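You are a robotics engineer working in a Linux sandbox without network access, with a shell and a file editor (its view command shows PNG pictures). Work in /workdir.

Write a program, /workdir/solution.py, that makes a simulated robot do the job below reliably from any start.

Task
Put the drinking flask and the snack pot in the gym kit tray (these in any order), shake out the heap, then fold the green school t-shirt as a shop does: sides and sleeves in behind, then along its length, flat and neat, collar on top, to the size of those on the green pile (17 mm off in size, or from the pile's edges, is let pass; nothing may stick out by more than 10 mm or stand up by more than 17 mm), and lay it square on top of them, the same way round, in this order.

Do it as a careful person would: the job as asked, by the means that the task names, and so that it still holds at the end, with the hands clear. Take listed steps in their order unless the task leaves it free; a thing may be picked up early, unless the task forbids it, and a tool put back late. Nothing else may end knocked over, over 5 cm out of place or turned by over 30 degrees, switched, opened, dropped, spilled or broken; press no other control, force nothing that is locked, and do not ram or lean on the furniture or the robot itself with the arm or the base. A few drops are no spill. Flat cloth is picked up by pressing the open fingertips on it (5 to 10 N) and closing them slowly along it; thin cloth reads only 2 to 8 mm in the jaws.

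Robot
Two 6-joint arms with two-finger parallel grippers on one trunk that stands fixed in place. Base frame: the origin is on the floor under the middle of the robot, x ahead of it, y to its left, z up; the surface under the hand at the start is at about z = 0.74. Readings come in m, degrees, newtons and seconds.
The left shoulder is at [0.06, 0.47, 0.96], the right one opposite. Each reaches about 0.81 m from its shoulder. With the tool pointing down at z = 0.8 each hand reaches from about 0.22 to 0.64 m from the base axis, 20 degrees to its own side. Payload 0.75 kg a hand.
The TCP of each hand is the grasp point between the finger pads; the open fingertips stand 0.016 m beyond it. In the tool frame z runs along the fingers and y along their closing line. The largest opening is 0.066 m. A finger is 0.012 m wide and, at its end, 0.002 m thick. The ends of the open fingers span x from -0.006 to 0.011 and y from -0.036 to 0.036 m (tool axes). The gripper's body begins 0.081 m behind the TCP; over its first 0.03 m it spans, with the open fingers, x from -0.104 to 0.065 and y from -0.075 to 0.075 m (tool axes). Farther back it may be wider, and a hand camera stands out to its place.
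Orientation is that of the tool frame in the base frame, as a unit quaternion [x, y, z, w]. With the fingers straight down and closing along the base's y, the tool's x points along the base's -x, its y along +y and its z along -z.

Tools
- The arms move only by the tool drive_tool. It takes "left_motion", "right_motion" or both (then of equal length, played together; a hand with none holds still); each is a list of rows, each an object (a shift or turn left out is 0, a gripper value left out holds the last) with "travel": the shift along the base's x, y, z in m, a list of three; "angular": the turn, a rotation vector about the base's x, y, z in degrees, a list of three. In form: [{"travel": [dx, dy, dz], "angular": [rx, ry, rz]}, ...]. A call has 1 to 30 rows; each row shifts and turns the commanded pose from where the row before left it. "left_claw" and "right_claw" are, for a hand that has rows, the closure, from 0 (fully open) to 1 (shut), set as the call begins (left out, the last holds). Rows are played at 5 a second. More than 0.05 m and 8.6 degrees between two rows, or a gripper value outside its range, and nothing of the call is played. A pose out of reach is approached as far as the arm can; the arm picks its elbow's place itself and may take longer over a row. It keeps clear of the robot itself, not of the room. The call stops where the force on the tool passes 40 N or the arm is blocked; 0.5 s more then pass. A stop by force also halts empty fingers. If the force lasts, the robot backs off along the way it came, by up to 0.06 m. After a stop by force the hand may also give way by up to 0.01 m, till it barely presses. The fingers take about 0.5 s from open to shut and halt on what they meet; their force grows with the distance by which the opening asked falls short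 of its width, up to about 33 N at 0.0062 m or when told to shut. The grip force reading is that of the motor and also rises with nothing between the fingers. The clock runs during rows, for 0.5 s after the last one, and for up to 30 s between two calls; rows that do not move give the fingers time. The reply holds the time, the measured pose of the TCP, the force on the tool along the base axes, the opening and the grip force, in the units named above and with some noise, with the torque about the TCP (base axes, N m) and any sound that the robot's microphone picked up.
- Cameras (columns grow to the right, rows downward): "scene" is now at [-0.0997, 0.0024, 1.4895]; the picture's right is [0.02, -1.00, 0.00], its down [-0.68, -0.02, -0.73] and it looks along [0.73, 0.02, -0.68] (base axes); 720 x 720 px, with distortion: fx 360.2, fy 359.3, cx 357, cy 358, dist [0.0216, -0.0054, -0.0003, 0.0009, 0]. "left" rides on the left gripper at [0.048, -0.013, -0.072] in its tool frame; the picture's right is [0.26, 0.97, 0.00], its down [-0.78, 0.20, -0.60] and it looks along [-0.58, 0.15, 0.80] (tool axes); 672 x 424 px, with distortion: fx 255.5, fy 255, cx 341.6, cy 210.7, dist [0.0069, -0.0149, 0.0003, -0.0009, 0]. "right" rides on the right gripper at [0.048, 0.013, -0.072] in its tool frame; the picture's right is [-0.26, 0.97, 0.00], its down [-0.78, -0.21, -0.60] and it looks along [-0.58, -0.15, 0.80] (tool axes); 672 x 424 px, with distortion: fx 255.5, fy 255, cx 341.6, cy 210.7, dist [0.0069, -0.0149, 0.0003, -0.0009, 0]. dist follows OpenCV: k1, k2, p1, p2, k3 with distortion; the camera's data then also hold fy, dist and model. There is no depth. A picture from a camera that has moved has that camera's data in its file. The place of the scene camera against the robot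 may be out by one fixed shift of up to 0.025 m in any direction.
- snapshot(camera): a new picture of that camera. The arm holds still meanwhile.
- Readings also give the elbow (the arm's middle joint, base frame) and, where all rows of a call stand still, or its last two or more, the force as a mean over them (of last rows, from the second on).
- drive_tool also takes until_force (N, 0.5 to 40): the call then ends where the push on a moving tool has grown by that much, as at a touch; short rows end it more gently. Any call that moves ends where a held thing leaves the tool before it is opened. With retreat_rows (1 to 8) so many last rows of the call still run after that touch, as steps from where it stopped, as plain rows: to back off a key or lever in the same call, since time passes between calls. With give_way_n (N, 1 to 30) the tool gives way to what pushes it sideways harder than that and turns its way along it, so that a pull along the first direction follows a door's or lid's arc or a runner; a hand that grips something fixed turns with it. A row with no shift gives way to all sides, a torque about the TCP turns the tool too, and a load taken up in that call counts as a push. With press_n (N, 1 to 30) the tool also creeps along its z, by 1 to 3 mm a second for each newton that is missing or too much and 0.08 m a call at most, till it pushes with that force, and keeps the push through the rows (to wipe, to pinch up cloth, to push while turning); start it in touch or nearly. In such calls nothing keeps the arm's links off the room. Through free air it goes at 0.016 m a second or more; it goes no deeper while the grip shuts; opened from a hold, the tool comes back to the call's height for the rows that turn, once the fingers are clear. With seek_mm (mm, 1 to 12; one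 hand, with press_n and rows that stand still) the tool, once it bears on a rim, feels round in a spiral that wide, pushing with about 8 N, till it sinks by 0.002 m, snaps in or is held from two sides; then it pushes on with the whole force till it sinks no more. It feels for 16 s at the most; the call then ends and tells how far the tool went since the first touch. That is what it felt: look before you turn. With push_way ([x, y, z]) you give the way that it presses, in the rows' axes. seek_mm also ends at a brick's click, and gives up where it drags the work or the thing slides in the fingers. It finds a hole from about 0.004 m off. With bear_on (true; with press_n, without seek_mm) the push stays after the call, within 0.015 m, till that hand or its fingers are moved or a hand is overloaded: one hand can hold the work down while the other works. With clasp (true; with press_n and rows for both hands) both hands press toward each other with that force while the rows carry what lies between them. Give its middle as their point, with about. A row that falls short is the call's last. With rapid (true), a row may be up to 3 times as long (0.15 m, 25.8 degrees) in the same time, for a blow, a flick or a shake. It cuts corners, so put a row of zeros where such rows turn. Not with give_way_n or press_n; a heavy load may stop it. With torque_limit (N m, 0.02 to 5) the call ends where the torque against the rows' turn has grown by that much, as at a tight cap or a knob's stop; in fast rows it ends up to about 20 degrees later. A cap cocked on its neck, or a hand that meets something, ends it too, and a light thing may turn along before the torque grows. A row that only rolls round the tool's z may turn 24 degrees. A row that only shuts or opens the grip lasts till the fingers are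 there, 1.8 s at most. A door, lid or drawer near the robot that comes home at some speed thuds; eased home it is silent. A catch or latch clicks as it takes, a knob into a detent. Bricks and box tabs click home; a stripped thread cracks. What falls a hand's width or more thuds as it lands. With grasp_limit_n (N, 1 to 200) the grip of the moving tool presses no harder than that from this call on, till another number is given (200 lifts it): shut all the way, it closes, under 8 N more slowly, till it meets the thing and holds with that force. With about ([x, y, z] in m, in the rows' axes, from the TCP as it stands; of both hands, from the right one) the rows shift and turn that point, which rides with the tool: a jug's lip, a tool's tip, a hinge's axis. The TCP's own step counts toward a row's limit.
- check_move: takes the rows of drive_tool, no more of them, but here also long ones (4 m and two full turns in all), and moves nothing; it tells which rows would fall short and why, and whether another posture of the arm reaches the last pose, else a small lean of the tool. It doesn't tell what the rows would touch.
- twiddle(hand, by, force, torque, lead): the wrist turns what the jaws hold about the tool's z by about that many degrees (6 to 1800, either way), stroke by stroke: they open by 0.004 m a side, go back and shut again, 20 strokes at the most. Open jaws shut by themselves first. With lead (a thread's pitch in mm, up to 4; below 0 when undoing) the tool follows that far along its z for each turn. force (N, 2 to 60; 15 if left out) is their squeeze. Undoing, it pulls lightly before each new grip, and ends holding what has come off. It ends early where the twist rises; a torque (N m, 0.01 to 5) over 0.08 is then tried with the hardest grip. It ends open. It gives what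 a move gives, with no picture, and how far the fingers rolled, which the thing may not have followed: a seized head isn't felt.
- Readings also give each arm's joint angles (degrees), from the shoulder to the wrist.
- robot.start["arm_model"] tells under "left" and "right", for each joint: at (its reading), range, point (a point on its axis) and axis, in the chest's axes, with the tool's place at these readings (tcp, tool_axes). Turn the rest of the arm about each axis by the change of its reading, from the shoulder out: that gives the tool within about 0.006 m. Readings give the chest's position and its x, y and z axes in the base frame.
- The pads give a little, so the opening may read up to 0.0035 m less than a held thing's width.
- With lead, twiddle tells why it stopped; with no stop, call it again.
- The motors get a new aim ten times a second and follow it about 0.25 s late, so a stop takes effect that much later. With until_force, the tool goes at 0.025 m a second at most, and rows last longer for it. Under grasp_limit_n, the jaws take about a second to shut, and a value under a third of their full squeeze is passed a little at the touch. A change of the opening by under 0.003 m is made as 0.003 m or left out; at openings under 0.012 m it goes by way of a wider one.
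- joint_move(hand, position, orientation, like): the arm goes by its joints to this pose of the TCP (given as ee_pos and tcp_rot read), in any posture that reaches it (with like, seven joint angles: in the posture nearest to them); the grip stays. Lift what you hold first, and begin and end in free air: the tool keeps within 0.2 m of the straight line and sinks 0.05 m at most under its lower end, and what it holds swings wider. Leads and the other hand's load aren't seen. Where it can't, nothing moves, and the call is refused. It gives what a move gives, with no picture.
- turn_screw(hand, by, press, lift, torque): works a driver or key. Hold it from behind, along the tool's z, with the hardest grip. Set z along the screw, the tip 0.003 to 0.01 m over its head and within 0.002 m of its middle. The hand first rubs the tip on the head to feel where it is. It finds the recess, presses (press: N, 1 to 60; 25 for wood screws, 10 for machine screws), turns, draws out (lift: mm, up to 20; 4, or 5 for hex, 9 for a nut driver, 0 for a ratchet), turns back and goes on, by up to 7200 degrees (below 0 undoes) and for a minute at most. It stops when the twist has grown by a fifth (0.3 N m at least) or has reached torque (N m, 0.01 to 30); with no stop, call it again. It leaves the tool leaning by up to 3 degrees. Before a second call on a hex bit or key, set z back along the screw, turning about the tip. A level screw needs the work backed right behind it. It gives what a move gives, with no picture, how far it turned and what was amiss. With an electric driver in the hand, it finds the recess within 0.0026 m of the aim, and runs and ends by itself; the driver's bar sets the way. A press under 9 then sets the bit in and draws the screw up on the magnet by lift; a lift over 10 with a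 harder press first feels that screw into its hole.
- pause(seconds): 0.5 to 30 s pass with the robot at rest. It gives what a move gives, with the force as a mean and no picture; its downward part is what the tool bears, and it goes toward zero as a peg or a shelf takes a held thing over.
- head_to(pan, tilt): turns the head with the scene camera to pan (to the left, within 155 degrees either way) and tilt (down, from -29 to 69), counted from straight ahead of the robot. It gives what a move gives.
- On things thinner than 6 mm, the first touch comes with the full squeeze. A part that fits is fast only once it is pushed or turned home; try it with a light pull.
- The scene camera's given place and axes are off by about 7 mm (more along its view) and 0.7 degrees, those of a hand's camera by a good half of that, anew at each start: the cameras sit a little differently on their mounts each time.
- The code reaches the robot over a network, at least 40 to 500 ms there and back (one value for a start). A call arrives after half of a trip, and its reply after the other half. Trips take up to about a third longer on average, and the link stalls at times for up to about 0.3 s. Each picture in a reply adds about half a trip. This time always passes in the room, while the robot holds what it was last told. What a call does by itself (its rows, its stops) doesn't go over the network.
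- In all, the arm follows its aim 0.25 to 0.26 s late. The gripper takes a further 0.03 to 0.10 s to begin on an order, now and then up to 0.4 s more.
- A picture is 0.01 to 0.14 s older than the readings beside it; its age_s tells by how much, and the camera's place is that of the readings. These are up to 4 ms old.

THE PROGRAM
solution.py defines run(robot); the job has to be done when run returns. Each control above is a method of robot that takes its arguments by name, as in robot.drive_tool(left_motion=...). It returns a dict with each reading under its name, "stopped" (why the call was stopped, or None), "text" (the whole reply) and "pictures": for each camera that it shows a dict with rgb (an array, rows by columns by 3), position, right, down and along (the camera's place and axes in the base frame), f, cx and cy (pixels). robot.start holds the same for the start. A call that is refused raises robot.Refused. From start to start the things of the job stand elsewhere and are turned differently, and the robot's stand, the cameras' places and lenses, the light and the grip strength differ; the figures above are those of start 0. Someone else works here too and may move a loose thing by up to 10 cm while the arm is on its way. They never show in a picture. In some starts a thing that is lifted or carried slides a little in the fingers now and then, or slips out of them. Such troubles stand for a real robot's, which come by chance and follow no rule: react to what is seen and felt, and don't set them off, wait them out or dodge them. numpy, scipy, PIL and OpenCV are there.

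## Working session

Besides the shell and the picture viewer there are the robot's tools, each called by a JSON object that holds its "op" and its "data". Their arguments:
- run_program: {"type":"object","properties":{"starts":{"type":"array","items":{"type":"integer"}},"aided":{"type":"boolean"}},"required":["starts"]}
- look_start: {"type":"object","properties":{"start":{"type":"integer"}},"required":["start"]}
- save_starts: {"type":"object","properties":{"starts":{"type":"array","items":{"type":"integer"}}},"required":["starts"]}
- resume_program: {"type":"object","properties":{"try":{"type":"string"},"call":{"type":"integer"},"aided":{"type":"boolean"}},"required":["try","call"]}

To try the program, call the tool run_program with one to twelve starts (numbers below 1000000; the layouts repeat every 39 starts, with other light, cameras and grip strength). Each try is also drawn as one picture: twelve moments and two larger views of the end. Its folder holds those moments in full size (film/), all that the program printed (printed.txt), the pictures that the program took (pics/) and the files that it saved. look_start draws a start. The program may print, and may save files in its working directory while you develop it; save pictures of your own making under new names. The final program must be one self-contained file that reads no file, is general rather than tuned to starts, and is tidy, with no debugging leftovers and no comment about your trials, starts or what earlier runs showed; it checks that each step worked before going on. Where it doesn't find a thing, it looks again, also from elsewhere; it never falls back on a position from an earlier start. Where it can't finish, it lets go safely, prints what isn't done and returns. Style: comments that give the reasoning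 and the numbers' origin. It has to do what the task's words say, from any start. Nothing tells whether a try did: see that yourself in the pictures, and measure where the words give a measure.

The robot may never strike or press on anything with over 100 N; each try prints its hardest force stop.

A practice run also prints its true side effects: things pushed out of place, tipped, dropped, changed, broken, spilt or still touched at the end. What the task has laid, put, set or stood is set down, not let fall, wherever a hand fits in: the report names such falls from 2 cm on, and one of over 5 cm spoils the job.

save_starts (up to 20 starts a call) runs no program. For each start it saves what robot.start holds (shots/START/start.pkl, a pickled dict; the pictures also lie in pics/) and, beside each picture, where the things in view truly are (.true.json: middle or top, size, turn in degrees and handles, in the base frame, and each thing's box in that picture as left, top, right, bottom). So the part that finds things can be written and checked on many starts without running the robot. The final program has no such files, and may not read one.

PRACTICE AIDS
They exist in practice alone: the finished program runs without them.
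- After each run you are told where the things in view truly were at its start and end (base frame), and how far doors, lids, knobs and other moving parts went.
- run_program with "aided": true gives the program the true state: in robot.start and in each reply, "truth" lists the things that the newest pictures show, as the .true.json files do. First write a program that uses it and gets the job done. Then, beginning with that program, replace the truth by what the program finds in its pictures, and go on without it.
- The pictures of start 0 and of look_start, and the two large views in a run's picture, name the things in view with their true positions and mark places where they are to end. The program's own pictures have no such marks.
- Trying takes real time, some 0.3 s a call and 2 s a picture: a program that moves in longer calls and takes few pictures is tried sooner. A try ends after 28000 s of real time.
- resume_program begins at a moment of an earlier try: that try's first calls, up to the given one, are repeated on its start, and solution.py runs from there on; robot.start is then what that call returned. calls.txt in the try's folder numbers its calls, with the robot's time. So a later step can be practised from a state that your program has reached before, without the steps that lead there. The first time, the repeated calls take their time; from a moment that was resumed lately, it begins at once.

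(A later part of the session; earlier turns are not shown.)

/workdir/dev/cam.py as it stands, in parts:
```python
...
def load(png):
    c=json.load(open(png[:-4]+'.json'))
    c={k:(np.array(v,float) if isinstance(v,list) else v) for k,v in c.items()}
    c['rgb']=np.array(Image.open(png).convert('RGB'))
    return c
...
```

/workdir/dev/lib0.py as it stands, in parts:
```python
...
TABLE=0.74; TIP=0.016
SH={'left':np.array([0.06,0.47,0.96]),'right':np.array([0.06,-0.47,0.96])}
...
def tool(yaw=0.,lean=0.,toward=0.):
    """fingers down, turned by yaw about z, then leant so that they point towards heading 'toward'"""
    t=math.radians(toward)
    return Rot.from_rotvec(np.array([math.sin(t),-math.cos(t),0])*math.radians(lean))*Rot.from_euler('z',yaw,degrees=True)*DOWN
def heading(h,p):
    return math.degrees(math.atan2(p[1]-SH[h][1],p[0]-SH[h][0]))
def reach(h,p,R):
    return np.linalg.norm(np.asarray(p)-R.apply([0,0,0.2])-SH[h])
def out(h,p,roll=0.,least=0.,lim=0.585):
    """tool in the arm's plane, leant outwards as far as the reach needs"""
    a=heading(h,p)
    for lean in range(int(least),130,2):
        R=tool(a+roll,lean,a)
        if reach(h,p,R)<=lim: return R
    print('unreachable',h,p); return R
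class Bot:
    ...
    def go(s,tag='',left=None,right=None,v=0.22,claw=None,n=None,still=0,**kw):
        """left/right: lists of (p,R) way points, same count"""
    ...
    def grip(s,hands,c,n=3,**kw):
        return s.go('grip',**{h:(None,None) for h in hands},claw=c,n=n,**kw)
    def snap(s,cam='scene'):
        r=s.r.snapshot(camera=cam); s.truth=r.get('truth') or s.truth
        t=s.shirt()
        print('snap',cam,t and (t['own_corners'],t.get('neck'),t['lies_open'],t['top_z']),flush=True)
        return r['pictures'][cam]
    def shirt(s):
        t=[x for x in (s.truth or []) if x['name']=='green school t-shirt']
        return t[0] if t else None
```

View /tmp/o.png

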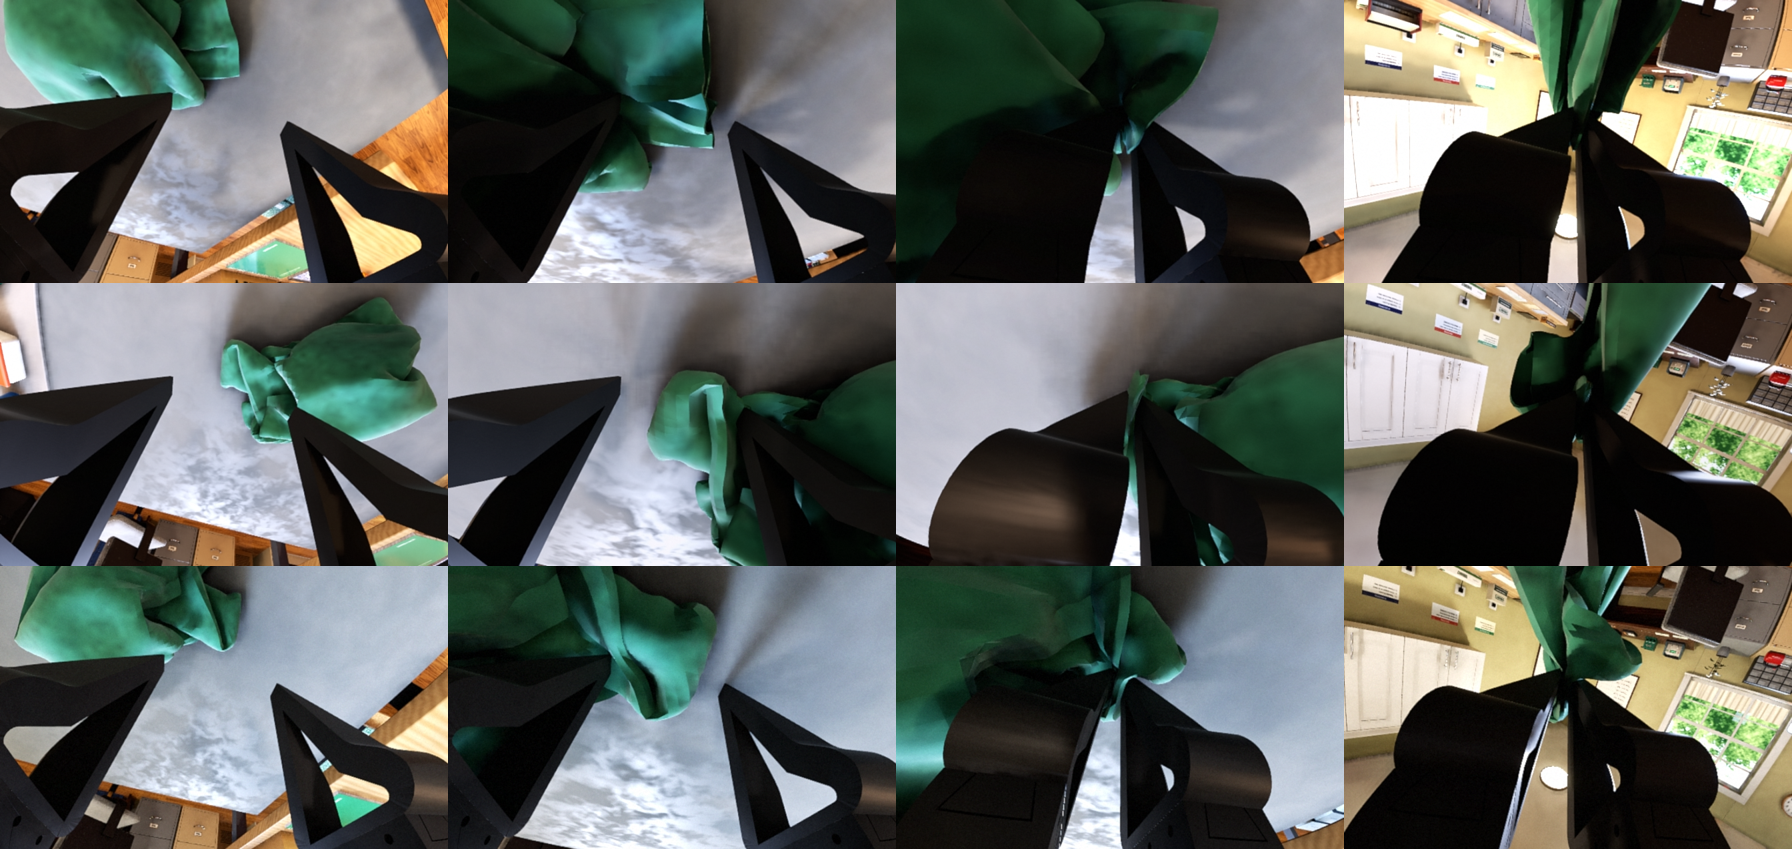

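View /tmp/o2.png

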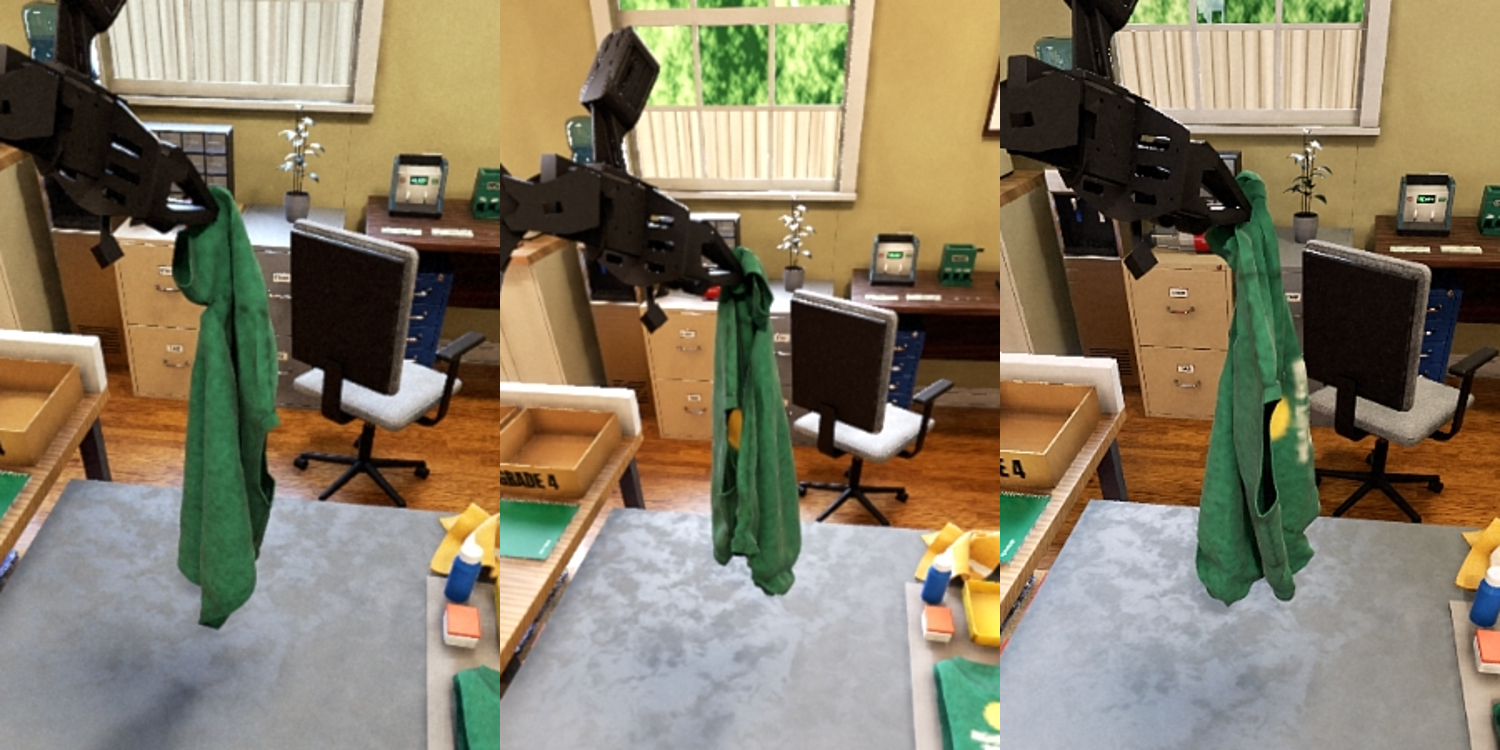

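```bash
cd /workdir; cat >> dev/lib0.py <<'E'
import os
START=int(os.getcwd().split('start')[-1].split('_')[0]) if 'start' in os.getcwd() else 0
def project(c,P):
    P=np.asarray(P,float); d=P-c['position']
    z=d@c['along']; x=d@c['right']/z; y=d@c['down']/z
    k1,k2,p1,p2,k3=c['dist']; r=x*x+y*y; g=1+k1*r+k2*r*r+k3*r**3
    return np.stack([c['f']*(x*g+2*p1*x*y+p2*(r+2*x*x))+c['cx'], c['fy']*(y*g+p1*(r+2*y*y)+2*p2*x*y)+c['cy']],-1)
RES=0.002
GX,GY=np.meshgrid(np.arange(0.92,0.18,-RES),np.arange(0.54,-0.50,-RES),indexing='ij')
def ortho(c,z=0.745):
    uv=project(c,np.stack([GX,GY,np.full_like(GX,z)],-1)).astype(np.float32)
    return cv2.remap(c['rgb'],uv[...,0],uv[...,1],cv2.INTER_LINEAR)
def green(im):
    f=cv2.GaussianBlur(im.astype(np.float32),(0,0),0.8)+6
    return (f[...,1]>1.25*f[...,0])&(f[...,1]>1.04*f[...,2])
def cloth(c,z=0.745):
    from scipy import ndimage as ni
    m=green(ortho(c,z))&(GY>-0.19)&(GY<0.52)
    m=ni.binary_opening(m,iterations=1); l,n=ni.label(m)
    m=l==1+np.argmax(np.bincount(l.ravel())[1:])
    return ni.binary_fill_holes(m)
def tipof(m,d,inset=0.02):
    P=np.stack([GX[m],GY[m]],1); t=P[np.argmax(P@d)]
    c=P[np.linalg.norm(P-t,axis=1)<0.04].mean(0); u=(c-t)/np.linalg.norm(c-t)
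    return t+u*inset,math.degrees(math.atan2(u[1],u[0]))
def pinch_pose(h,xy,yaw,z=TABLE):
    """closing line at yaw+90; leans about the closing line as the reach needs"""
    a=heading(h,xy); yaw=(yaw-a+90)%180-90+a
    for k in np.linspace(0,1,7):
        y=yaw+(a-yaw)*k
        for lean in range(0,46,3):
            R=tool(y,lean,y); p=np.array([xy[0],xy[1],z])-R.apply([0,0,TIP])
            if reach(h,p,R)<=0.59 and reach(h,p+[0,0,0.06],R)<=0.597: return p,R
    print('pinch out of reach',h,xy); return p,R
UP=np.array([0,0,1.])
def pinch(b,T,press=0.004,other={}):
    P={h:pinch_pose(h,*t) for h,t in T.items()}
    b.go('over',**{h:[(p+UP*0.08,R),(p+UP*0.02,R),(p-UP*press,R)] for h,(p,R) in P.items()},claw=0,n=[1,2,3])
    b.grip(list(T),1,n=1)
    return P
def hi(h,p,roll=0.,least=0.):
    return (np.array(p,float),out(h,p,roll,least))
def roll_of(b,h):
    """roll of the commanded tool against the arm's plane"""
    p,R=b.cmd[h]; y=R.apply([0,1,0]); return (math.degrees(math.atan2(y[1],y[0]))-90-heading(h,p)+180)%360-180
PARK={'left':(np.array([0.33,0.40,1.0]),tool(0)),'right':(np.array([0.33,-0.40,1.0]),tool(0))}
def letgo(b,hands):
    b.grip(hands,0.3,n=1)
    b.go('park',**{h:[(b.cmd[h][0]+UP*0.07,None),PARK[h]] for h in hands},claw=0)
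def shake(b,hands,amp=0.1,times=2):
    b.go('shake',**{h:[(b.cmd[h][0]-UP*amp,None),(None,None),(b.cmd[h][0],None),(None,None)]*times for h in hands},v=0.7,rapid=True)
def lay1(b,h,a,e,top=1.27):
    """lift by one hand over a, then draw it out to e"""
    a=np.array(a);e=np.array(e); r=roll_of(b,h); L=np.linalg.norm(e-a)
    def at(s,z): return hi(h,[*(a+(e-a)*s),z],r)
    b.go('lift',**{h:[(b.cmd[h][0]+UP*0.1,None),at(0,top)]})
    shake(b,[h],times=1)
    b.go('lay',**{h:[at(0.1,1.17),at(0.5,0.95),at(0.8,0.83),at(1,0.79)]})
def lay2(b,W,yc=0.06,top=1.2,x0=0.60,x1=0.27):
    r={h:roll_of(b,h) for h in SH}
    def at(h,x,z): return hi(h,[x,yc+W/2*(1 if h=='left' else -1),z],r[h])
    b.go('lift',**{h:[(b.cmd[h][0]+UP*0.1,None),at(h,0.48,top)] for h in SH})
    shake(b,list(SH),times=1)
    b.snap()
    b.go('lay',**{h:[at(h,x0,top-0.04),at(h,x0-0.02,top-0.12),at(h,0.42,0.88),at(h,x1+0.03,0.80),at(h,x1,0.775)] for h in SH})
E
cat > dev/e3.py <<'E'
def run(robot):
    b=Bot(robot); print(time.ctime())
    b.last=robot.head_to(pan=6,tilt=45)
    b.go('park',left=PARK['left'],right=PARK['right'])
    c=b.snap()
    if START<4 or START==4:
        t=b.shirt(); ce=np.array(t['centre']); oc=np.array(t['own_corners'])
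        i=2+int(np.argmax(np.linalg.norm(oc[2:,:2]-ce[:2],axis=1)))
        q=oc[i,:2]; d=ce[:2]-q; d/=np.linalg.norm(d)
        pinch(b,{'left':(q+d*0.005,math.degrees(math.atan2(d[1],d[0]))+90)})
        lay1(b,'left',[0.40,-0.06],[0.40,0.42])
        b.snap(); q=np.array(b.shirt()['own_corners'])[5-i,:2]
        pinch(b,{'right':(q+[0,0.008],90)})
        lay2(b,0.40)
        letgo(b,list(SH)); b.snap()
        b.go('look',left=([0.40,0.10,1.08],tool(0,20,180))); b.snap('left')
    else:
        m=cloth(c,0.755); q,a=tipof(m,np.array([0,1.]),0.015)
        pinch(b,{'left':(q,a+90)})
        lay1(b,'left',[0.40,-0.06],[0.40,0.38])
        letgo(b,['left'])
        m=cloth(b.snap()); q,a=tipof(m,np.array([0,-1.]))
        pinch(b,{'right':(q,a)})
        lay1(b,'right',[0.36,0.20],[0.42,-0.12])
        m=cloth(b.snap()); q,a=tipof(m,np.array([0,1.]))
        pinch(b,{'left':(q,a)})
        W=np.linalg.norm(q-b.cmd['right'][0][:2]); print('W',W)
        lay2(b,max(W+0.02,0.42),yc=0.08,top=1.12)
        letgo(b,list(SH)); b.snap()
    print(time.ctime())
E
cat dev/lib0.py dev/e3.py > solution.py; python3 - <<'E'
import sys; sys.path.insert(0,'dev')
import cam
exec(open('dev/lib0.py').read())
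from PIL import Image
c=cam.load('shots/8/pics/000_scene.png'); m=cloth(c); print(m.sum()*RES**2, tipof(m,np.array([0,1.])))
for h,p in (('right',[0.36,0.20,1.27]),('left',[0.4,-0.06,1.27]),('right',[0.6,-0.14,1.16]),('right',[0.58,-0.14,1.08])): print(np.degrees(np.arccos(-out(h,p).apply([0,0,1])[2])))
E
```

```text
0.032824 (array([0.46964721, 0.24888802]), -121.17405349179501)
unreachable right [0.36, 0.2, 1.27]
127.99999999999997
70.0
50.0
34.0
```

{"op": "run_program", "data": {"starts": [0,1,3,4,5,6,7,8,9,10,11,16]}}

```text
start 0: the program crashed; ended at 4 s after 3 calls; force stops 0; side effects: none; picture: runs/005_start0/film.png
truly, at the start (base frame, m): drinking flask middle [0.669, -0.246, 0.797], turned -93.0 degrees; gym tray top [0.62, -0.371, 0.75], turned -93.0 degrees; snack pot middle [0.581, -0.242, 0.762], turned -93.0 degrees; green school t-shirt middle [0.457, 0.141, 0.772], its own corners (two of the hem, then the upper outer ends) [[0.536, 0.145, 0.741], [0.464, 0.137, 0.741], [0.408, 0.239, 0.741], [0.512, 0.064, 0.741]], the middle of its top edge [0.373, 0.163, 0.745], 21% lying open; folded green t-shirt middle [0.385, -0.311, 0.777], turned -92.0 degrees; folded green t-shirt middle [0.395, -0.31, 0.756], turned -94.0 degrees; pile board middle [0.485, -0.312, 0.743], turned -93.0 degrees; gym kit tray middle [0.62, -0.371, 0.761], turned -93.0 degrees
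truly, at the end (base frame, m): drinking flask middle [0.669, -0.246, 0.797], turned -93.0 degrees; gym tray top [0.62, -0.371, 0.75], turned -93.0 degrees; snack pot middle [0.581, -0.242, 0.762], turned -93.0 degrees; green school t-shirt middle [0.457, 0.141, 0.772], its own corners (two of the hem, then the upper outer ends) [[0.536, 0.145, 0.741], [0.464, 0.137, 0.741], [0.408, 0.239, 0.741], [0.512, 0.064, 0.741]], the middle of its top edge [0.373, 0.163, 0.745], 21% lying open; folded green t-shirt middle [0.385, -0.311, 0.777], turned -92.0 degrees; folded green t-shirt middle [0.395, -0.31, 0.756], turned -94.0 degrees; pile board middle [0.485, -0.312, 0.743], turned -93.0 degrees; gym kit tray middle [0.62, -0.371, 0.761], turned -93.0 degrees
Sat Dec 26 14:54:51 2026
[   8|  3.5] park      L p=[0.329 0.398 1.005] e=[-1 -2  5] a=0.8 F=[ 9 -2  2] w=66.1 R p=[ 0.331 -0.4    1.002] e=[1 0 2] a=0.4 F=[7 1 2] w=66.1
snap scene None
Traceback (most recent call last):
  File "solution.py", line 148, in run
    t=b.shirt(); ce=np.array(t['centre']); oc=np.array(t['own_corners'])
                             ~^^^^^^^^^^
TypeError: 'NoneType' object is not subscriptable

start 1: the program crashed; ended at 4 s after 3 calls; force stops 0; side effects: none; picture: runs/005_start1/film.png
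truly, at the start (base frame, m): drinking flask middle [0.671, -0.233, 0.797], turned -92.0 degrees; gym tray top [0.625, -0.359, 0.75], turned -92.0 degrees; snack pot middle [0.583, -0.231, 0.762], turned -92.0 degrees; green school t-shirt middle [0.46, 0.163, 0.774], its own corners (two of the hem, then the upper outer ends) [[0.467, 0.207, 0.741], [0.487, 0.157, 0.742], [0.469, 0.048, 0.741], [0.402, 0.203, 0.741]], the middle of its top edge [0.459, 0.133, 0.796], 18% lying open; folded green t-shirt middle [0.389, -0.305, 0.777], turned -90.0 degrees; folded green t-shirt middle [0.399, -0.302, 0.756], turned -93.0 degrees; pile board middle [0.489, -0.303, 0.743], turned -92.0 degrees; gym kit tray middle [0.625, -0.359, 0.761], turned -92.0 degrees
truly, at the end (base frame, m): drinking flask middle [0.671, -0.233, 0.797], turned -92.0 degrees; gym tray top [0.625, -0.359, 0.75], turned -92.0 degrees; snack pot middle [0.583, -0.231, 0.762], turned -92.0 degrees; green school t-shirt middle [0.46, 0.163, 0.774], its own corners (two of the hem, then the upper outer ends) [[0.467, 0.207, 0.741], [0.487, 0.157, 0.742], [0.469, 0.048, 0.741], [0.402, 0.203, 0.741]], the middle of its top edge [0.459, 0.133, 0.796], 18% lying open; folded green t-shirt middle [0.389, -0.305, 0.777], turned -90.0 degrees; folded green t-shirt middle [0.399, -0.302, 0.756], turned -93.0 degrees; pile board middle [0.489, -0.303, 0.743], turned -92.0 degrees; gym kit tray middle [0.625, -0.359, 0.761], turned -92.0 degrees
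Sat Dec 26 14:54:41 2026
[   9|  3.5] park      L p=[0.328 0.399 1.005] e=[-2 -1  5] a=0.8 F=[ 7 -2  2] w=65.9 R p=[ 0.33  -0.398  1.001] e=[1 2 1] a=0.5 F=[7 2 3] w=65.9
snap scene None
Traceback (most recent call last):
  File "solution.py", line 148, in run
    t=b.shirt(); ce=np.array(t['centre']); oc=np.array(t['own_corners'])
                             ~^^^^^^^^^^
TypeError: 'NoneType' object is not subscriptable

start 3: the program crashed; ended at 4 s after 3 calls; force stops 0; side effects: none; picture: runs/005_start3/film.png
truly, at the start (base frame, m): drinking flask middle [0.649, -0.241, 0.797], turned -89.0 degrees; gym tray top [0.609, -0.368, 0.75], turned -89.0 degrees; snack pot middle [0.561, -0.242, 0.762], turned -89.0 degrees; green school t-shirt middle [0.46, 0.137, 0.774], its own corners (two of the hem, then the upper outer ends) [[0.453, 0.093, 0.741], [0.433, 0.143, 0.742], [0.451, 0.253, 0.741], [0.518, 0.097, 0.741]], the middle of its top edge [0.461, 0.167, 0.796], 18% lying open; folded green t-shirt middle [0.37, -0.325, 0.777], turned -88.0 degrees; folded green t-shirt middle [0.38, -0.32, 0.756], turned -90.0 degrees; pile board middle [0.47, -0.319, 0.743], turned -89.0 degrees; gym kit tray middle [0.609, -0.368, 0.761], turned -89.0 degrees
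truly, at the end (base frame, m): drinking flask middle [0.649, -0.241, 0.797], turned -89.0 degrees; gym tray top [0.609, -0.368, 0.75], turned -89.0 degrees; snack pot middle [0.561, -0.242, 0.762], turned -89.0 degrees; green school t-shirt middle [0.46, 0.137, 0.774], its own corners (two of the hem, then the upper outer ends) [[0.453, 0.093, 0.741], [0.433, 0.143, 0.742], [0.451, 0.253, 0.741], [0.518, 0.097, 0.741]], the middle of its top edge [0.461, 0.167, 0.796], 18% lying open; folded green t-shirt middle [0.37, -0.325, 0.777], turned -88.0 degrees; folded green t-shirt middle [0.38, -0.32, 0.756], turned -90.0 degrees; pile board middle [0.47, -0.319, 0.743], turned -89.0 degrees; gym kit tray middle [0.609, -0.368, 0.761], turned -89.0 degrees
Sat Dec 26 14:56:14 2026
[   5|  3.7] park      L p=[0.332 0.4   1.006] e=[3 0 6] a=0.7 F=[ 7 -2  1] w=65.9 R p=[ 0.33  -0.4    1.002] e=[0 0 2] a=0.5 F=[8 1 2] w=65.9
snap scene None
Traceback (most recent call last):
  File "solution.py", line 148, in run
    t=b.shirt(); ce=np.array(t['centre']); oc=np.array(t['own_corners'])
                             ~^^^^^^^^^^
TypeError: 'NoneType' object is not subscriptable

start 4: the program crashed; ended at 4 s after 3 calls; force stops 0; side effects: none; picture: runs/005_start4/film.png
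truly, at the start (base frame, m): drinking flask middle [0.646, -0.21, 0.797], turned -85.0 degrees; gym tray top [0.614, -0.34, 0.75], turned -85.0 degrees; snack pot middle [0.558, -0.217, 0.762], turned -85.0 degrees; green school t-shirt middle [0.463, 0.159, 0.772], its own corners (two of the hem, then the upper outer ends) [[0.384, 0.155, 0.741], [0.456, 0.163, 0.741], [0.512, 0.061, 0.741], [0.408, 0.236, 0.741]], the middle of its top edge [0.547, 0.137, 0.745], 20% lying open; folded green t-shirt middle [0.373, -0.312, 0.777], turned -84.0 degrees; folded green t-shirt middle [0.385, -0.304, 0.756], turned -87.0 degrees; pile board middle [0.473, -0.299, 0.743], turned -85.0 degrees
truly, at the end (base frame, m): drinking flask middle [0.646, -0.21, 0.797], turned -85.0 degrees; gym tray top [0.614, -0.34, 0.75], turned -85.0 degrees; snack pot middle [0.558, -0.217, 0.762], turned -85.0 degrees; green school t-shirt middle [0.463, 0.159, 0.772], its own corners (two of the hem, then the upper outer ends) [[0.384, 0.155, 0.741], [0.456, 0.163, 0.741], [0.512, 0.061, 0.741], [0.408, 0.236, 0.741]], the middle of its top edge [0.547, 0.137, 0.745], 20% lying open; folded green t-shirt middle [0.373, -0.312, 0.777], turned -84.0 degrees; folded green t-shirt middle [0.385, -0.304, 0.756], turned -87.0 degrees; pile board middle [0.473, -0.299, 0.743], turned -85.0 degrees; gym kit tray middle [0.614, -0.34, 0.761], turned -85.0 degrees
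Sat Dec 26 14:54:52 2026
[   9|  3.8] park      L p=[0.332 0.397 1.005] e=[ 3 -3  5] a=0.8 F=[ 7 -2  2] w=66.0 R p=[ 0.33  -0.401  1.001] e=[-1 -1  1] a=0.5 F=[9 1 2] w=66.0
snap scene None
Traceback (most recent call last):
  File "solution.py", line 148, in run
    t=b.shirt(); ce=np.array(t['centre']); oc=np.array(t['own_corners'])
                             ~^^^^^^^^^^
TypeError: 'NoneType' object is not subscriptable

start 5: the program ran to its end; ended at 57 s after 26 calls; force stops 1, the hardest at 46 N; side effects: none; picture: runs/005_start5/film.png
truly, at the start (base frame, m): drinking flask middle [0.65, -0.225, 0.797], turned -90.0 degrees; gym tray top [0.608, -0.352, 0.75], turned -90.0 degrees; snack pot middle [0.562, -0.225, 0.762], turned -90.0 degrees; green school t-shirt middle [0.457, 0.141, 0.772], its own corners (two of the hem, then the upper outer ends) [[0.536, 0.146, 0.741], [0.464, 0.137, 0.741], [0.408, 0.239, 0.741], [0.512, 0.064, 0.741]], the middle of its top edge [0.373, 0.163, 0.745], 21% lying open; folded green t-shirt middle [0.37, -0.305, 0.777], turned -89.0 degrees; folded green t-shirt middle [0.38, -0.3, 0.756], turned -91.0 degrees; pile board middle [0.47, -0.3, 0.743], turned -90.0 degrees; gym kit tray middle [0.608, -0.352, 0.761], turned -90.0 degrees
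truly, at the end (base frame, m): drinking flask middle [0.65, -0.225, 0.797], turned -90.0 degrees; gym tray top [0.608, -0.352, 0.75], turned -90.0 degrees; snack pot middle [0.562, -0.225, 0.762], turned -90.0 degrees; green school t-shirt middle [0.441, 0.288, 0.758], its own corners (two of the hem, then the upper outer ends) [[0.424, 0.179, 0.742], [0.468, 0.262, 0.776], [0.272, 0.326, 0.752], [0.526, 0.147, 0.745]], the middle of its top edge [0.42, 0.362, 0.742], 28% lying open; folded green t-shirt middle [0.37, -0.305, 0.777], turned -89.0 degrees; folded green t-shirt middle [0.38, -0.3, 0.756], turned -91.0 degrees; pile board middle [0.47, -0.3, 0.743], turned -90.0 degrees; gym kit tray middle [0.608, -0.352, 0.761], turned -90.0 degrees
6] a=1.5 F=[-13 -10  11] w=65.1
[ 477| 32.0] grip      R p=[ 0.493 -0.04   0.755] e=[ 3 -4  5] a=1.0 F=[-10  -9   8] w=0.0
unreachable right [np.float64(0.36), np.float64(0.2), 1.27]
[ 486| 35.0] lift      R p=[0.412 0.113 1.09 ] e=[  52  -87 -180] a=48.3 F=[ 1  0 -3] w=0.0 right hand out of reach, approached as far as the arm can: row 12 (row 12: joint 6 at its end (1 is at the shoulder); short by 0.01 m and 3.0 degrees)
[ 488| 35.9] shake     R p=[0.413 0.112 1.092] e=[  53  -88 -178] a=48.0 F=[-3 -4  0] w=0.0 right hand out of reach, approached as far as the arm can: row 1 (row 1: joint 6 at its end (1 is at the shoulder); short by 0.091 m and 1.0 degrees)
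[ 493| 38.3] lay       R p=[0.418 0.076 0.998] e=[ -2 196 208] a=27.9 F=[-3 -5  0] w=0.0 right hand out of reach, approached as far as the arm can: row 8 (row 8: the arm is stretched; short by 0.035 m and 8.0 degrees)
snap scene None
[ 520| 42.6] over      L p=[0.428 0.364 0.761] e=[1 0 9] a=1.5 F=[ 2 -1  4] w=66.1
[ 549| 43.9] grip      L p=[0.427 0.364 0.759] e=[0 0 7] a=1.6 F=[ 4 -1  6] w=2.4
W 0.48408452449871
[ 573| 44.7] lift      L p=[0.423 0.365 0.783] e=[ -57   33 -337] a=3.4 F=[ 4 -2 -7] w=2.4 R p=[0.418 0.075 0.998] e=[ -62  247 -122] a=21.7 F=[-1 -2  0] w=0.0 right hand out of reach, approached as far as the arm can: row 1 (row 1: the arm is stretched; short by 0.03 m and 0.0 degrees)
[ 608| 46.1] shake     L p=[0.437 0.361 0.758] e=[ -43   29 -362] a=3.0 F=[1 0 2] w=2.4 R p=[0.416 0.074 0.933] e=[ -64  246 -187] a=21.1 F=[-7 -9 -2] w=0.0 STOP stopped in row 1 (left hand): the force on the tool passed its limit at 46 N (the readings are from after the stop); the commanded pose is now the measured one stops so far: 1, the hardest at 46 N stopped in row 1 (left hand): the force on the tool passed its limit at 46 N (the readings are from after the stop); the commanded pose is now the measured one
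snap scene None
[ 745| 51.3] lay       L p=[0.273 0.334 0.78 ] e=[3 1 5] a=0.7 F=[ 2 -1  5] w=2.4 R p=[ 0.271 -0.171  0.789] e=[ 1  1 14] a=0.7 F=[2 2 1] w=0.0 stops so far: 1, the hardest at 46 N
[ 777| 52.5] grip      L p=[0.272 0.334 0.78 ] e=[2 1 5] a=0.5 F=[ 2 -1  4] w=46.2 R p=[ 0.271 -0.172  0.788] e=[ 1  0 13] a=0.7 F=[0 1 1] w=46.5 stops so far: 1, the hardest at 46 N
[ 800| 56.8] park      L p=[0.33  0.399 0.996] e=[ 0 -1 -4] a=2.0 F=[ 1  0 -6] w=66.1 R p=[ 0.331 -0.398  1.008] e=[1 2 8] a=2.0 F=[ 1  0 -5] w=65.5 stops so far: 1, the hardest at 46 N
snap scene None
Sat Dec 26 15:08:14 2026

start 6: the program ran to its end; ended at 60 s after 26 calls; force stops 0; side effects: none; picture: runs/005_start6/film.png
truly, at the start (base frame, m): drinking flask middle [0.672, -0.24, 0.797], turned -90.0 degrees; gym tray top [0.63, -0.367, 0.75], turned -90.0 degrees; snack pot middle [0.584, -0.24, 0.762], turned -90.0 degrees; green school t-shirt middle [0.463, 0.159, 0.772], its own corners (two of the hem, then the upper outer ends) [[0.384, 0.155, 0.741], [0.456, 0.163, 0.741], [0.512, 0.061, 0.741], [0.408, 0.236, 0.741]], the middle of its top edge [0.547, 0.137, 0.745], 20% lying open; folded green t-shirt middle [0.392, -0.32, 0.777], turned -89.0 degrees; folded green t-shirt middle [0.402, -0.316, 0.756], turned -91.0 degrees; pile board middle [0.492, -0.315, 0.743], turned -90.0 degrees; gym kit tray middle [0.63, -0.367, 0.761], turned -90.0 degrees
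truly, at the end (base frame, m): drinking flask middle [0.672, -0.24, 0.797], turned -90.0 degrees; gym tray top [0.63, -0.367, 0.75], turned -90.0 degrees; snack pot middle [0.584, -0.24, 0.762], turned -90.0 degrees; green school t-shirt middle [0.316, 0.107, 0.766], its own corners (two of the hem, then the upper outer ends) [[0.267, 0.047, 0.742], [0.301, 0.075, 0.82], [0.296, 0.035, 0.746], [0.429, 0.186, 0.747]], the middle of its top edge [0.436, 0.134, 0.752], 24% lying open
8] a=0.9 F=[1 0 4] w=2.5
[ 344| 20.8] grip      L p=[0.4   0.381 0.797] e=[0 1 7] a=1.0 F=[1 0 3] w=46.0
[ 352| 22.9] park      L p=[0.329 0.399 0.999] e=[-1 -1 -1] a=1.0 F=[ 2 -1 -5] w=66.0
snap scene None
[ 380| 27.3] over      R p=[ 0.383 -0.045  0.759] e=[-1 -1  7] a=0.9 F=[-4 -4 12] w=66.0
[ 409| 29.7] grip      R p=[ 0.384 -0.044  0.759] e=[1 0 7] a=0.9 F=[3 2 8] w=3.5
unreachable right [np.float64(0.36), np.float64(0.2), 1.27]
[ 525| 33.2] lift      R p=[0.37  0.102 1.084] e=[  10  -98 -186] a=54.6 F=[-5 -4  0] w=3.4 right hand out of reach, approached as far as the arm can: row 13 (row 13: the arm can't take that pose from this posture; short by 0.015 m and 4.0 degrees)
[ 555| 34.7] shake     R p=[0.371 0.102 1.086] e=[  11  -98 -184] a=54.0 F=[-1 -2  1] w=3.4 right hand out of reach, approached as far as the arm can: row 1 (row 1: the arm can't take that pose from this posture; short by 0.096 m and 0.0 degrees)
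[ 576| 35.6] lay       R p=[0.37  0.102 1.086] e=[-49 222 296] a=75.3 F=[-2 -1  0] w=3.4 right hand out of reach, approached as far as the arm can: row 1 (row 1: the arm can't take that pose from this posture; short by 0.014 m and 8.0 degrees)
snap scene None
[ 668| 40.5] over      L p=[0.362 0.342 0.762] e=[ 1  0 10] a=1.2 F=[ 1 -1  4] w=66.0
[ 691| 41.9] grip      L p=[0.361 0.343 0.761] e=[0 0 9] a=1.3 F=[2 0 2] w=0.0
W 0.4664133965669926
[ 746| 44.6] lift      L p=[0.445 0.329 1.046] e=[-35   6 -74] a=2.4 F=[-9  2 -3] w=0.0 R p=[0.412 0.078 1.344] e=[-68 241 224] a=71.3 F=[-4 -5 -4] w=3.4 right hand out of reach, approached as far as the arm can: row 8 (row 8: the arm is stretched; short by 0.012 m and 1.0 degrees)
[ 802| 47.4] shake     L p=[0.447 0.328 1.037] e=[-33   5 -83] a=3.5 F=[ 2  0 -4] w=0.0 R p=[0.411 0.077 1.34 ] e=[-69 240 219] a=70.9 F=[ -8 -12 -11] w=3.4
snap scene None
[ 882| 51.9] lay       L p=[0.324 0.33  0.769] e=[54  7 -6] a=7.3 F=[ 4 -2 -3] w=0.0 R p=[0.299 0.076 1.057] e=[ 29 239 282] a=68.6 F=[ 6 11  0] w=3.4 right hand out of reach, approached as far as the arm can: row 13 (row 13: the arm can't take that pose from this posture; short by 0.009 m and 1.0 degrees)
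[ 928| 54.4] grip      L p=[0.324 0.33  0.769] e=[54  7 -6] a=7.2 F=[ 6 -2 -3] w=45.8 R p=[0.299 0.076 1.057] e=[ 29 239 282] a=68.7 F=[-1 -1 -1] w=46.5
[ 952| 59.1] park      L p=[0.385 0.405 0.99 ] e=[ 55   5 -10] a=6.7 F=[-1 -1 -4] w=65.8 R p=[ 0.357 -0.159  1.297] e=[ 27 241 297] a=70.7 F=[ -3 -12 -10] w=66.0
snap scene None
Sat Dec 26 15:10:45 2026

start 7: the program ran to its end; ended at 47 s after 26 calls; force stops 2, the hardest at 40 N; side effects: none; picture: runs/005_start7/film.png
truly, at the start (base frame, m): drinking flask middle [0.66, -0.222, 0.797], turned -91.0 degrees; gym tray top [0.615, -0.348, 0.75], turned -91.0 degrees; snack pot middle [0.572, -0.22, 0.762], turned -91.0 degrees; green school t-shirt middle [0.46, 0.163, 0.774], its own corners (two of the hem, then the upper outer ends) [[0.467, 0.207, 0.741], [0.487, 0.157, 0.742], [0.469, 0.048, 0.741], [0.402, 0.203, 0.741]], the middle of its top edge [0.459, 0.133, 0.796], 18% lying open; folded green t-shirt middle [0.378, -0.295, 0.777], turned -90.0 degrees; folded green t-shirt middle [0.388, -0.293, 0.756], turned -93.0 degrees; pile board middle [0.478, -0.293, 0.743], turned -91.0 degrees; gym kit tray middle [0.615, -0.348, 0.761], turned -91.0 degrees
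truly, at the end (base frame, m): drinking flask middle [0.66, -0.222, 0.797], turned -91.0 degrees; snack pot middle [0.572, -0.22, 0.762], turned -91.0 degrees; green school t-shirt middle [0.467, 0.228, 0.761], its own corners (two of the hem, then the upper outer ends) [[0.506, 0.346, 0.741], [0.453, 0.192, 0.741], [0.516, 0.096, 0.741], [0.451, 0.283, 0.743]], the middle of its top edge [0.401, 0.151, 0.744], 29% lying open
.3 right hand out of reach, approached as far as the arm can: row 1 (row 1: joint 6 at its end (1 is at the shoulder); short by 0.058 m and 1.0 degrees) stops so far: 1, the hardest at 40 N
[ 617| 33.1] lay       R p=[0.35  0.195 1.034] e=[-70 315 244] a=80.4 F=[  4  10 -10] w=2.3 right hand out of reach, approached as far as the arm can: row 3 (row 3: the arm can't take that pose from this posture; short by 0.013 m and 7.0 degrees) stops so far: 1, the hardest at 40 N
snap scene None
[ 676| 36.4] over      L p=[0.41  0.378 0.758] e=[-3  0  6] a=0.5 F=[ 2 -1  3] w=66.0 stops so far: 1, the hardest at 40 N
[ 711| 38.2] grip      L p=[0.4   0.384 0.756] e=[-13   6   4] a=1.5 F=[ 0 -1  6] w=5.0 STOP stopped in row 1 (left hand): the force on the tool passed its limit at 40 N (the readings are from after the stop); the commanded pose is now the measured one stops so far: 2, the hardest at 40 N stopped in row 1 (left hand): the force on the tool passed its limit at 40 N (the readings are from after the stop); the commanded pose is now the measured one
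W 0.4983137878006456
[ 760| 40.5] lift      L p=[0.447 0.358 1.003] e=[ -33   19 -117] a=2.4 F=[-6  2 -4] w=4.6 R p=[0.382 0.166 1.258] e=[-97 345 138] a=75.5 F=[-3 -6 -1] w=2.3 right hand out of reach, approached as far as the arm can: row 7 (row 7: the arm is stretched; short by 0.012 m and 1.0 degrees) stops so far: 2, the hardest at 40 N
[ 805| 43.0] shake     L p=[0.449 0.359 0.994] e=[ -31   20 -126] a=3.0 F=[ 1 -1 -7] w=4.6 R p=[0.382 0.164 1.258] e=[-98 343 138] a=75.4 F=[ -6 -13  -7] w=2.3 stops so far: 2, the hardest at 40 N
snap scene None
[ 838| 44.3] lay       L p=[0.527 0.358 0.978] e=[257  19 202] a=21.6 F=[-7  2 -1] w=4.6 R p=[0.447 0.164 1.232] e=[177 343 457] a=91.9 F=[ 1  0 -2] w=2.3 right hand out of reach, approached as far as the arm can: row 2 (row 2: the arm is stretched; short by 0.022 m and 3.0 degrees) stops so far: 2, the hardest at 40 N
[ 876| 45.3] grip      L p=[0.529 0.358 0.978] e=[259  19 203] a=21.9 F=[-5  0 -2] w=46.5 R p=[0.449 0.166 1.224] e=[179 346 449] a=91.4 F=[ 2  1 -3] w=46.2 stops so far: 2, the hardest at 40 N
[ 891| 46.6] park      L p=[0.529 0.359 1.002] e=[199 -41   2] a=63.9 F=[ 0  0 -6] w=65.3 R p=[0.449 0.166 1.225] e=[119 566 225] a=112.6 F=[ 3  2 -3] w=66.0 right hand out of reach, approached as far as the arm can: row 1 (row 1: the arm is stretched; short by 0.034 m and 0.0 degrees) stops so far: 2, the hardest at 40 N
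snap scene None
Sat Dec 26 15:11:08 2026

start 8: the program ran to its end; ended at 45 s after 26 calls; force stops 0; side effects: none; picture: runs/005_start8/film.png
truly, at the start (base frame, m): drinking flask middle [0.653, -0.213, 0.797], turned -86.0 degrees; gym tray top [0.62, -0.342, 0.75], turned -86.0 degrees; snack pot middle [0.566, -0.219, 0.762], turned -86.0 degrees; green school t-shirt middle [0.46, 0.137, 0.774], its own corners (two of the hem, then the upper outer ends) [[0.453, 0.093, 0.741], [0.433, 0.143, 0.742], [0.45, 0.253, 0.741], [0.518, 0.097, 0.741]], the middle of its top edge [0.46, 0.167, 0.796], 18% lying open; folded green t-shirt middle [0.379, -0.311, 0.777], turned -85.0 degrees; folded green t-shirt middle [0.391, -0.304, 0.756], turned -87.0 degrees; pile board middle [0.479, -0.3, 0.743], turned -86.0 degrees; gym kit tray middle [0.62, -0.342, 0.761], turned -86.0 degrees
truly, at the end (base frame, m): drinking flask middle [0.653, -0.213, 0.797], turned -86.0 degrees; gym tray top [0.62, -0.342, 0.75], turned -86.0 degrees; snack pot middle [0.566, -0.219, 0.762], turned -86.0 degrees; green school t-shirt middle [0.481, 0.139, 0.764], its own corners (two of the hem, then the upper outer ends) [[0.565, 0.117, 0.742], [0.445, 0.076, 0.741], [0.464, 0.216, 0.741], [0.596, 0.069, 0.742]], the middle of its top edge [0.385, 0.134, 0.76], 24% lying open; spiral notebook middle [0.745, 0.7, 0.783], turned -180.0 degrees
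ght [np.float64(0.36), np.float64(0.2), 1.27]
[ 554| 30.7] lift      R p=[0.388 0.12  1.081] e=[  29  -80 -189] a=52.9 F=[ 0  2 -2] w=7.7 right hand out of reach, approached as far as the arm can: row 13 (row 13: the arm can't take that pose from this posture; short by 0.007 m and 2.0 degrees)
[ 584| 31.9] shake     R p=[0.388 0.12  1.082] e=[  28  -80 -188] a=52.5 F=[ 2  3 -3] w=7.7 right hand out of reach, approached as far as the arm can: row 1 (row 1: the arm can't take that pose from this posture; short by 0.098 m and 0.0 degrees)
[ 603| 32.6] lay       R p=[0.388 0.12  1.083] e=[-32 240 293] a=76.8 F=[ 2  3 -2] w=7.7 right hand out of reach, approached as far as the arm can: row 1 (row 1: the arm can't take that pose from this posture; short by 0.013 m and 8.0 degrees)
snap scene None
pinch out of reach left [0.79819134 0.27808195]
[ 685| 35.9] over      L p=[0.773 0.282 0.828] e=[-14   1  80] a=2.2 F=[-19   4   3] w=66.0 left hand out of reach, approached as far as the arm can: row 12 (row 12: joint 2 at its end (1 is at the shoulder); short by 0.009 m and 1.0 degrees)
[ 709| 37.0] grip      L p=[0.776 0.282 0.832] e=[-12   1  85] a=1.5 F=[ 6 -3  2] w=0.0
W 0.549088272790745
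[ 743| 38.6] lift      L p=[0.774 0.283 0.884] e=[ 294  -82 -236] a=43.0 F=[11 -3 -5] w=0.0 R p=[0.392 0.126 1.177] e=[-88 330  57] a=69.4 F=[ 0  1 -4] w=7.7 left hand out of reach, approached as far as the arm can: row 3 (row 3: joint 2 at its end (1 is at the shoulder); short by 0.029 m and 0.0 degrees)
[ 813| 42.0] shake     L p=[0.768 0.285 0.87 ] e=[ 288  -80 -250] a=41.8 F=[ 2  0 -6] w=0.0 R p=[0.392 0.125 1.19 ] e=[-88 329  69] a=70.4 F=[-6 -9 -6] w=7.7
snap scene None
[ 838| 43.0] lay       L p=[0.78  0.283 0.899] e=[510 -82 124] a=47.4 F=[-2  0  3] w=0.0 R p=[0.431 0.124 1.179] e=[161 328 404] a=81.5 F=[ -8 -11  -3] w=7.7 left hand out of reach, approached as far as the arm can: row 1 (row 1: joint 2 at its end (1 is at the shoulder); short by 0.035 m and 5.0 degrees)
[ 873| 44.0] grip      L p=[0.779 0.284 0.889] e=[509 -80 114] a=46.5 F=[-6  1  3] w=45.8 R p=[0.432 0.124 1.181] e=[161 328 406] a=82.2 F=[-1 -3  1] w=46.6
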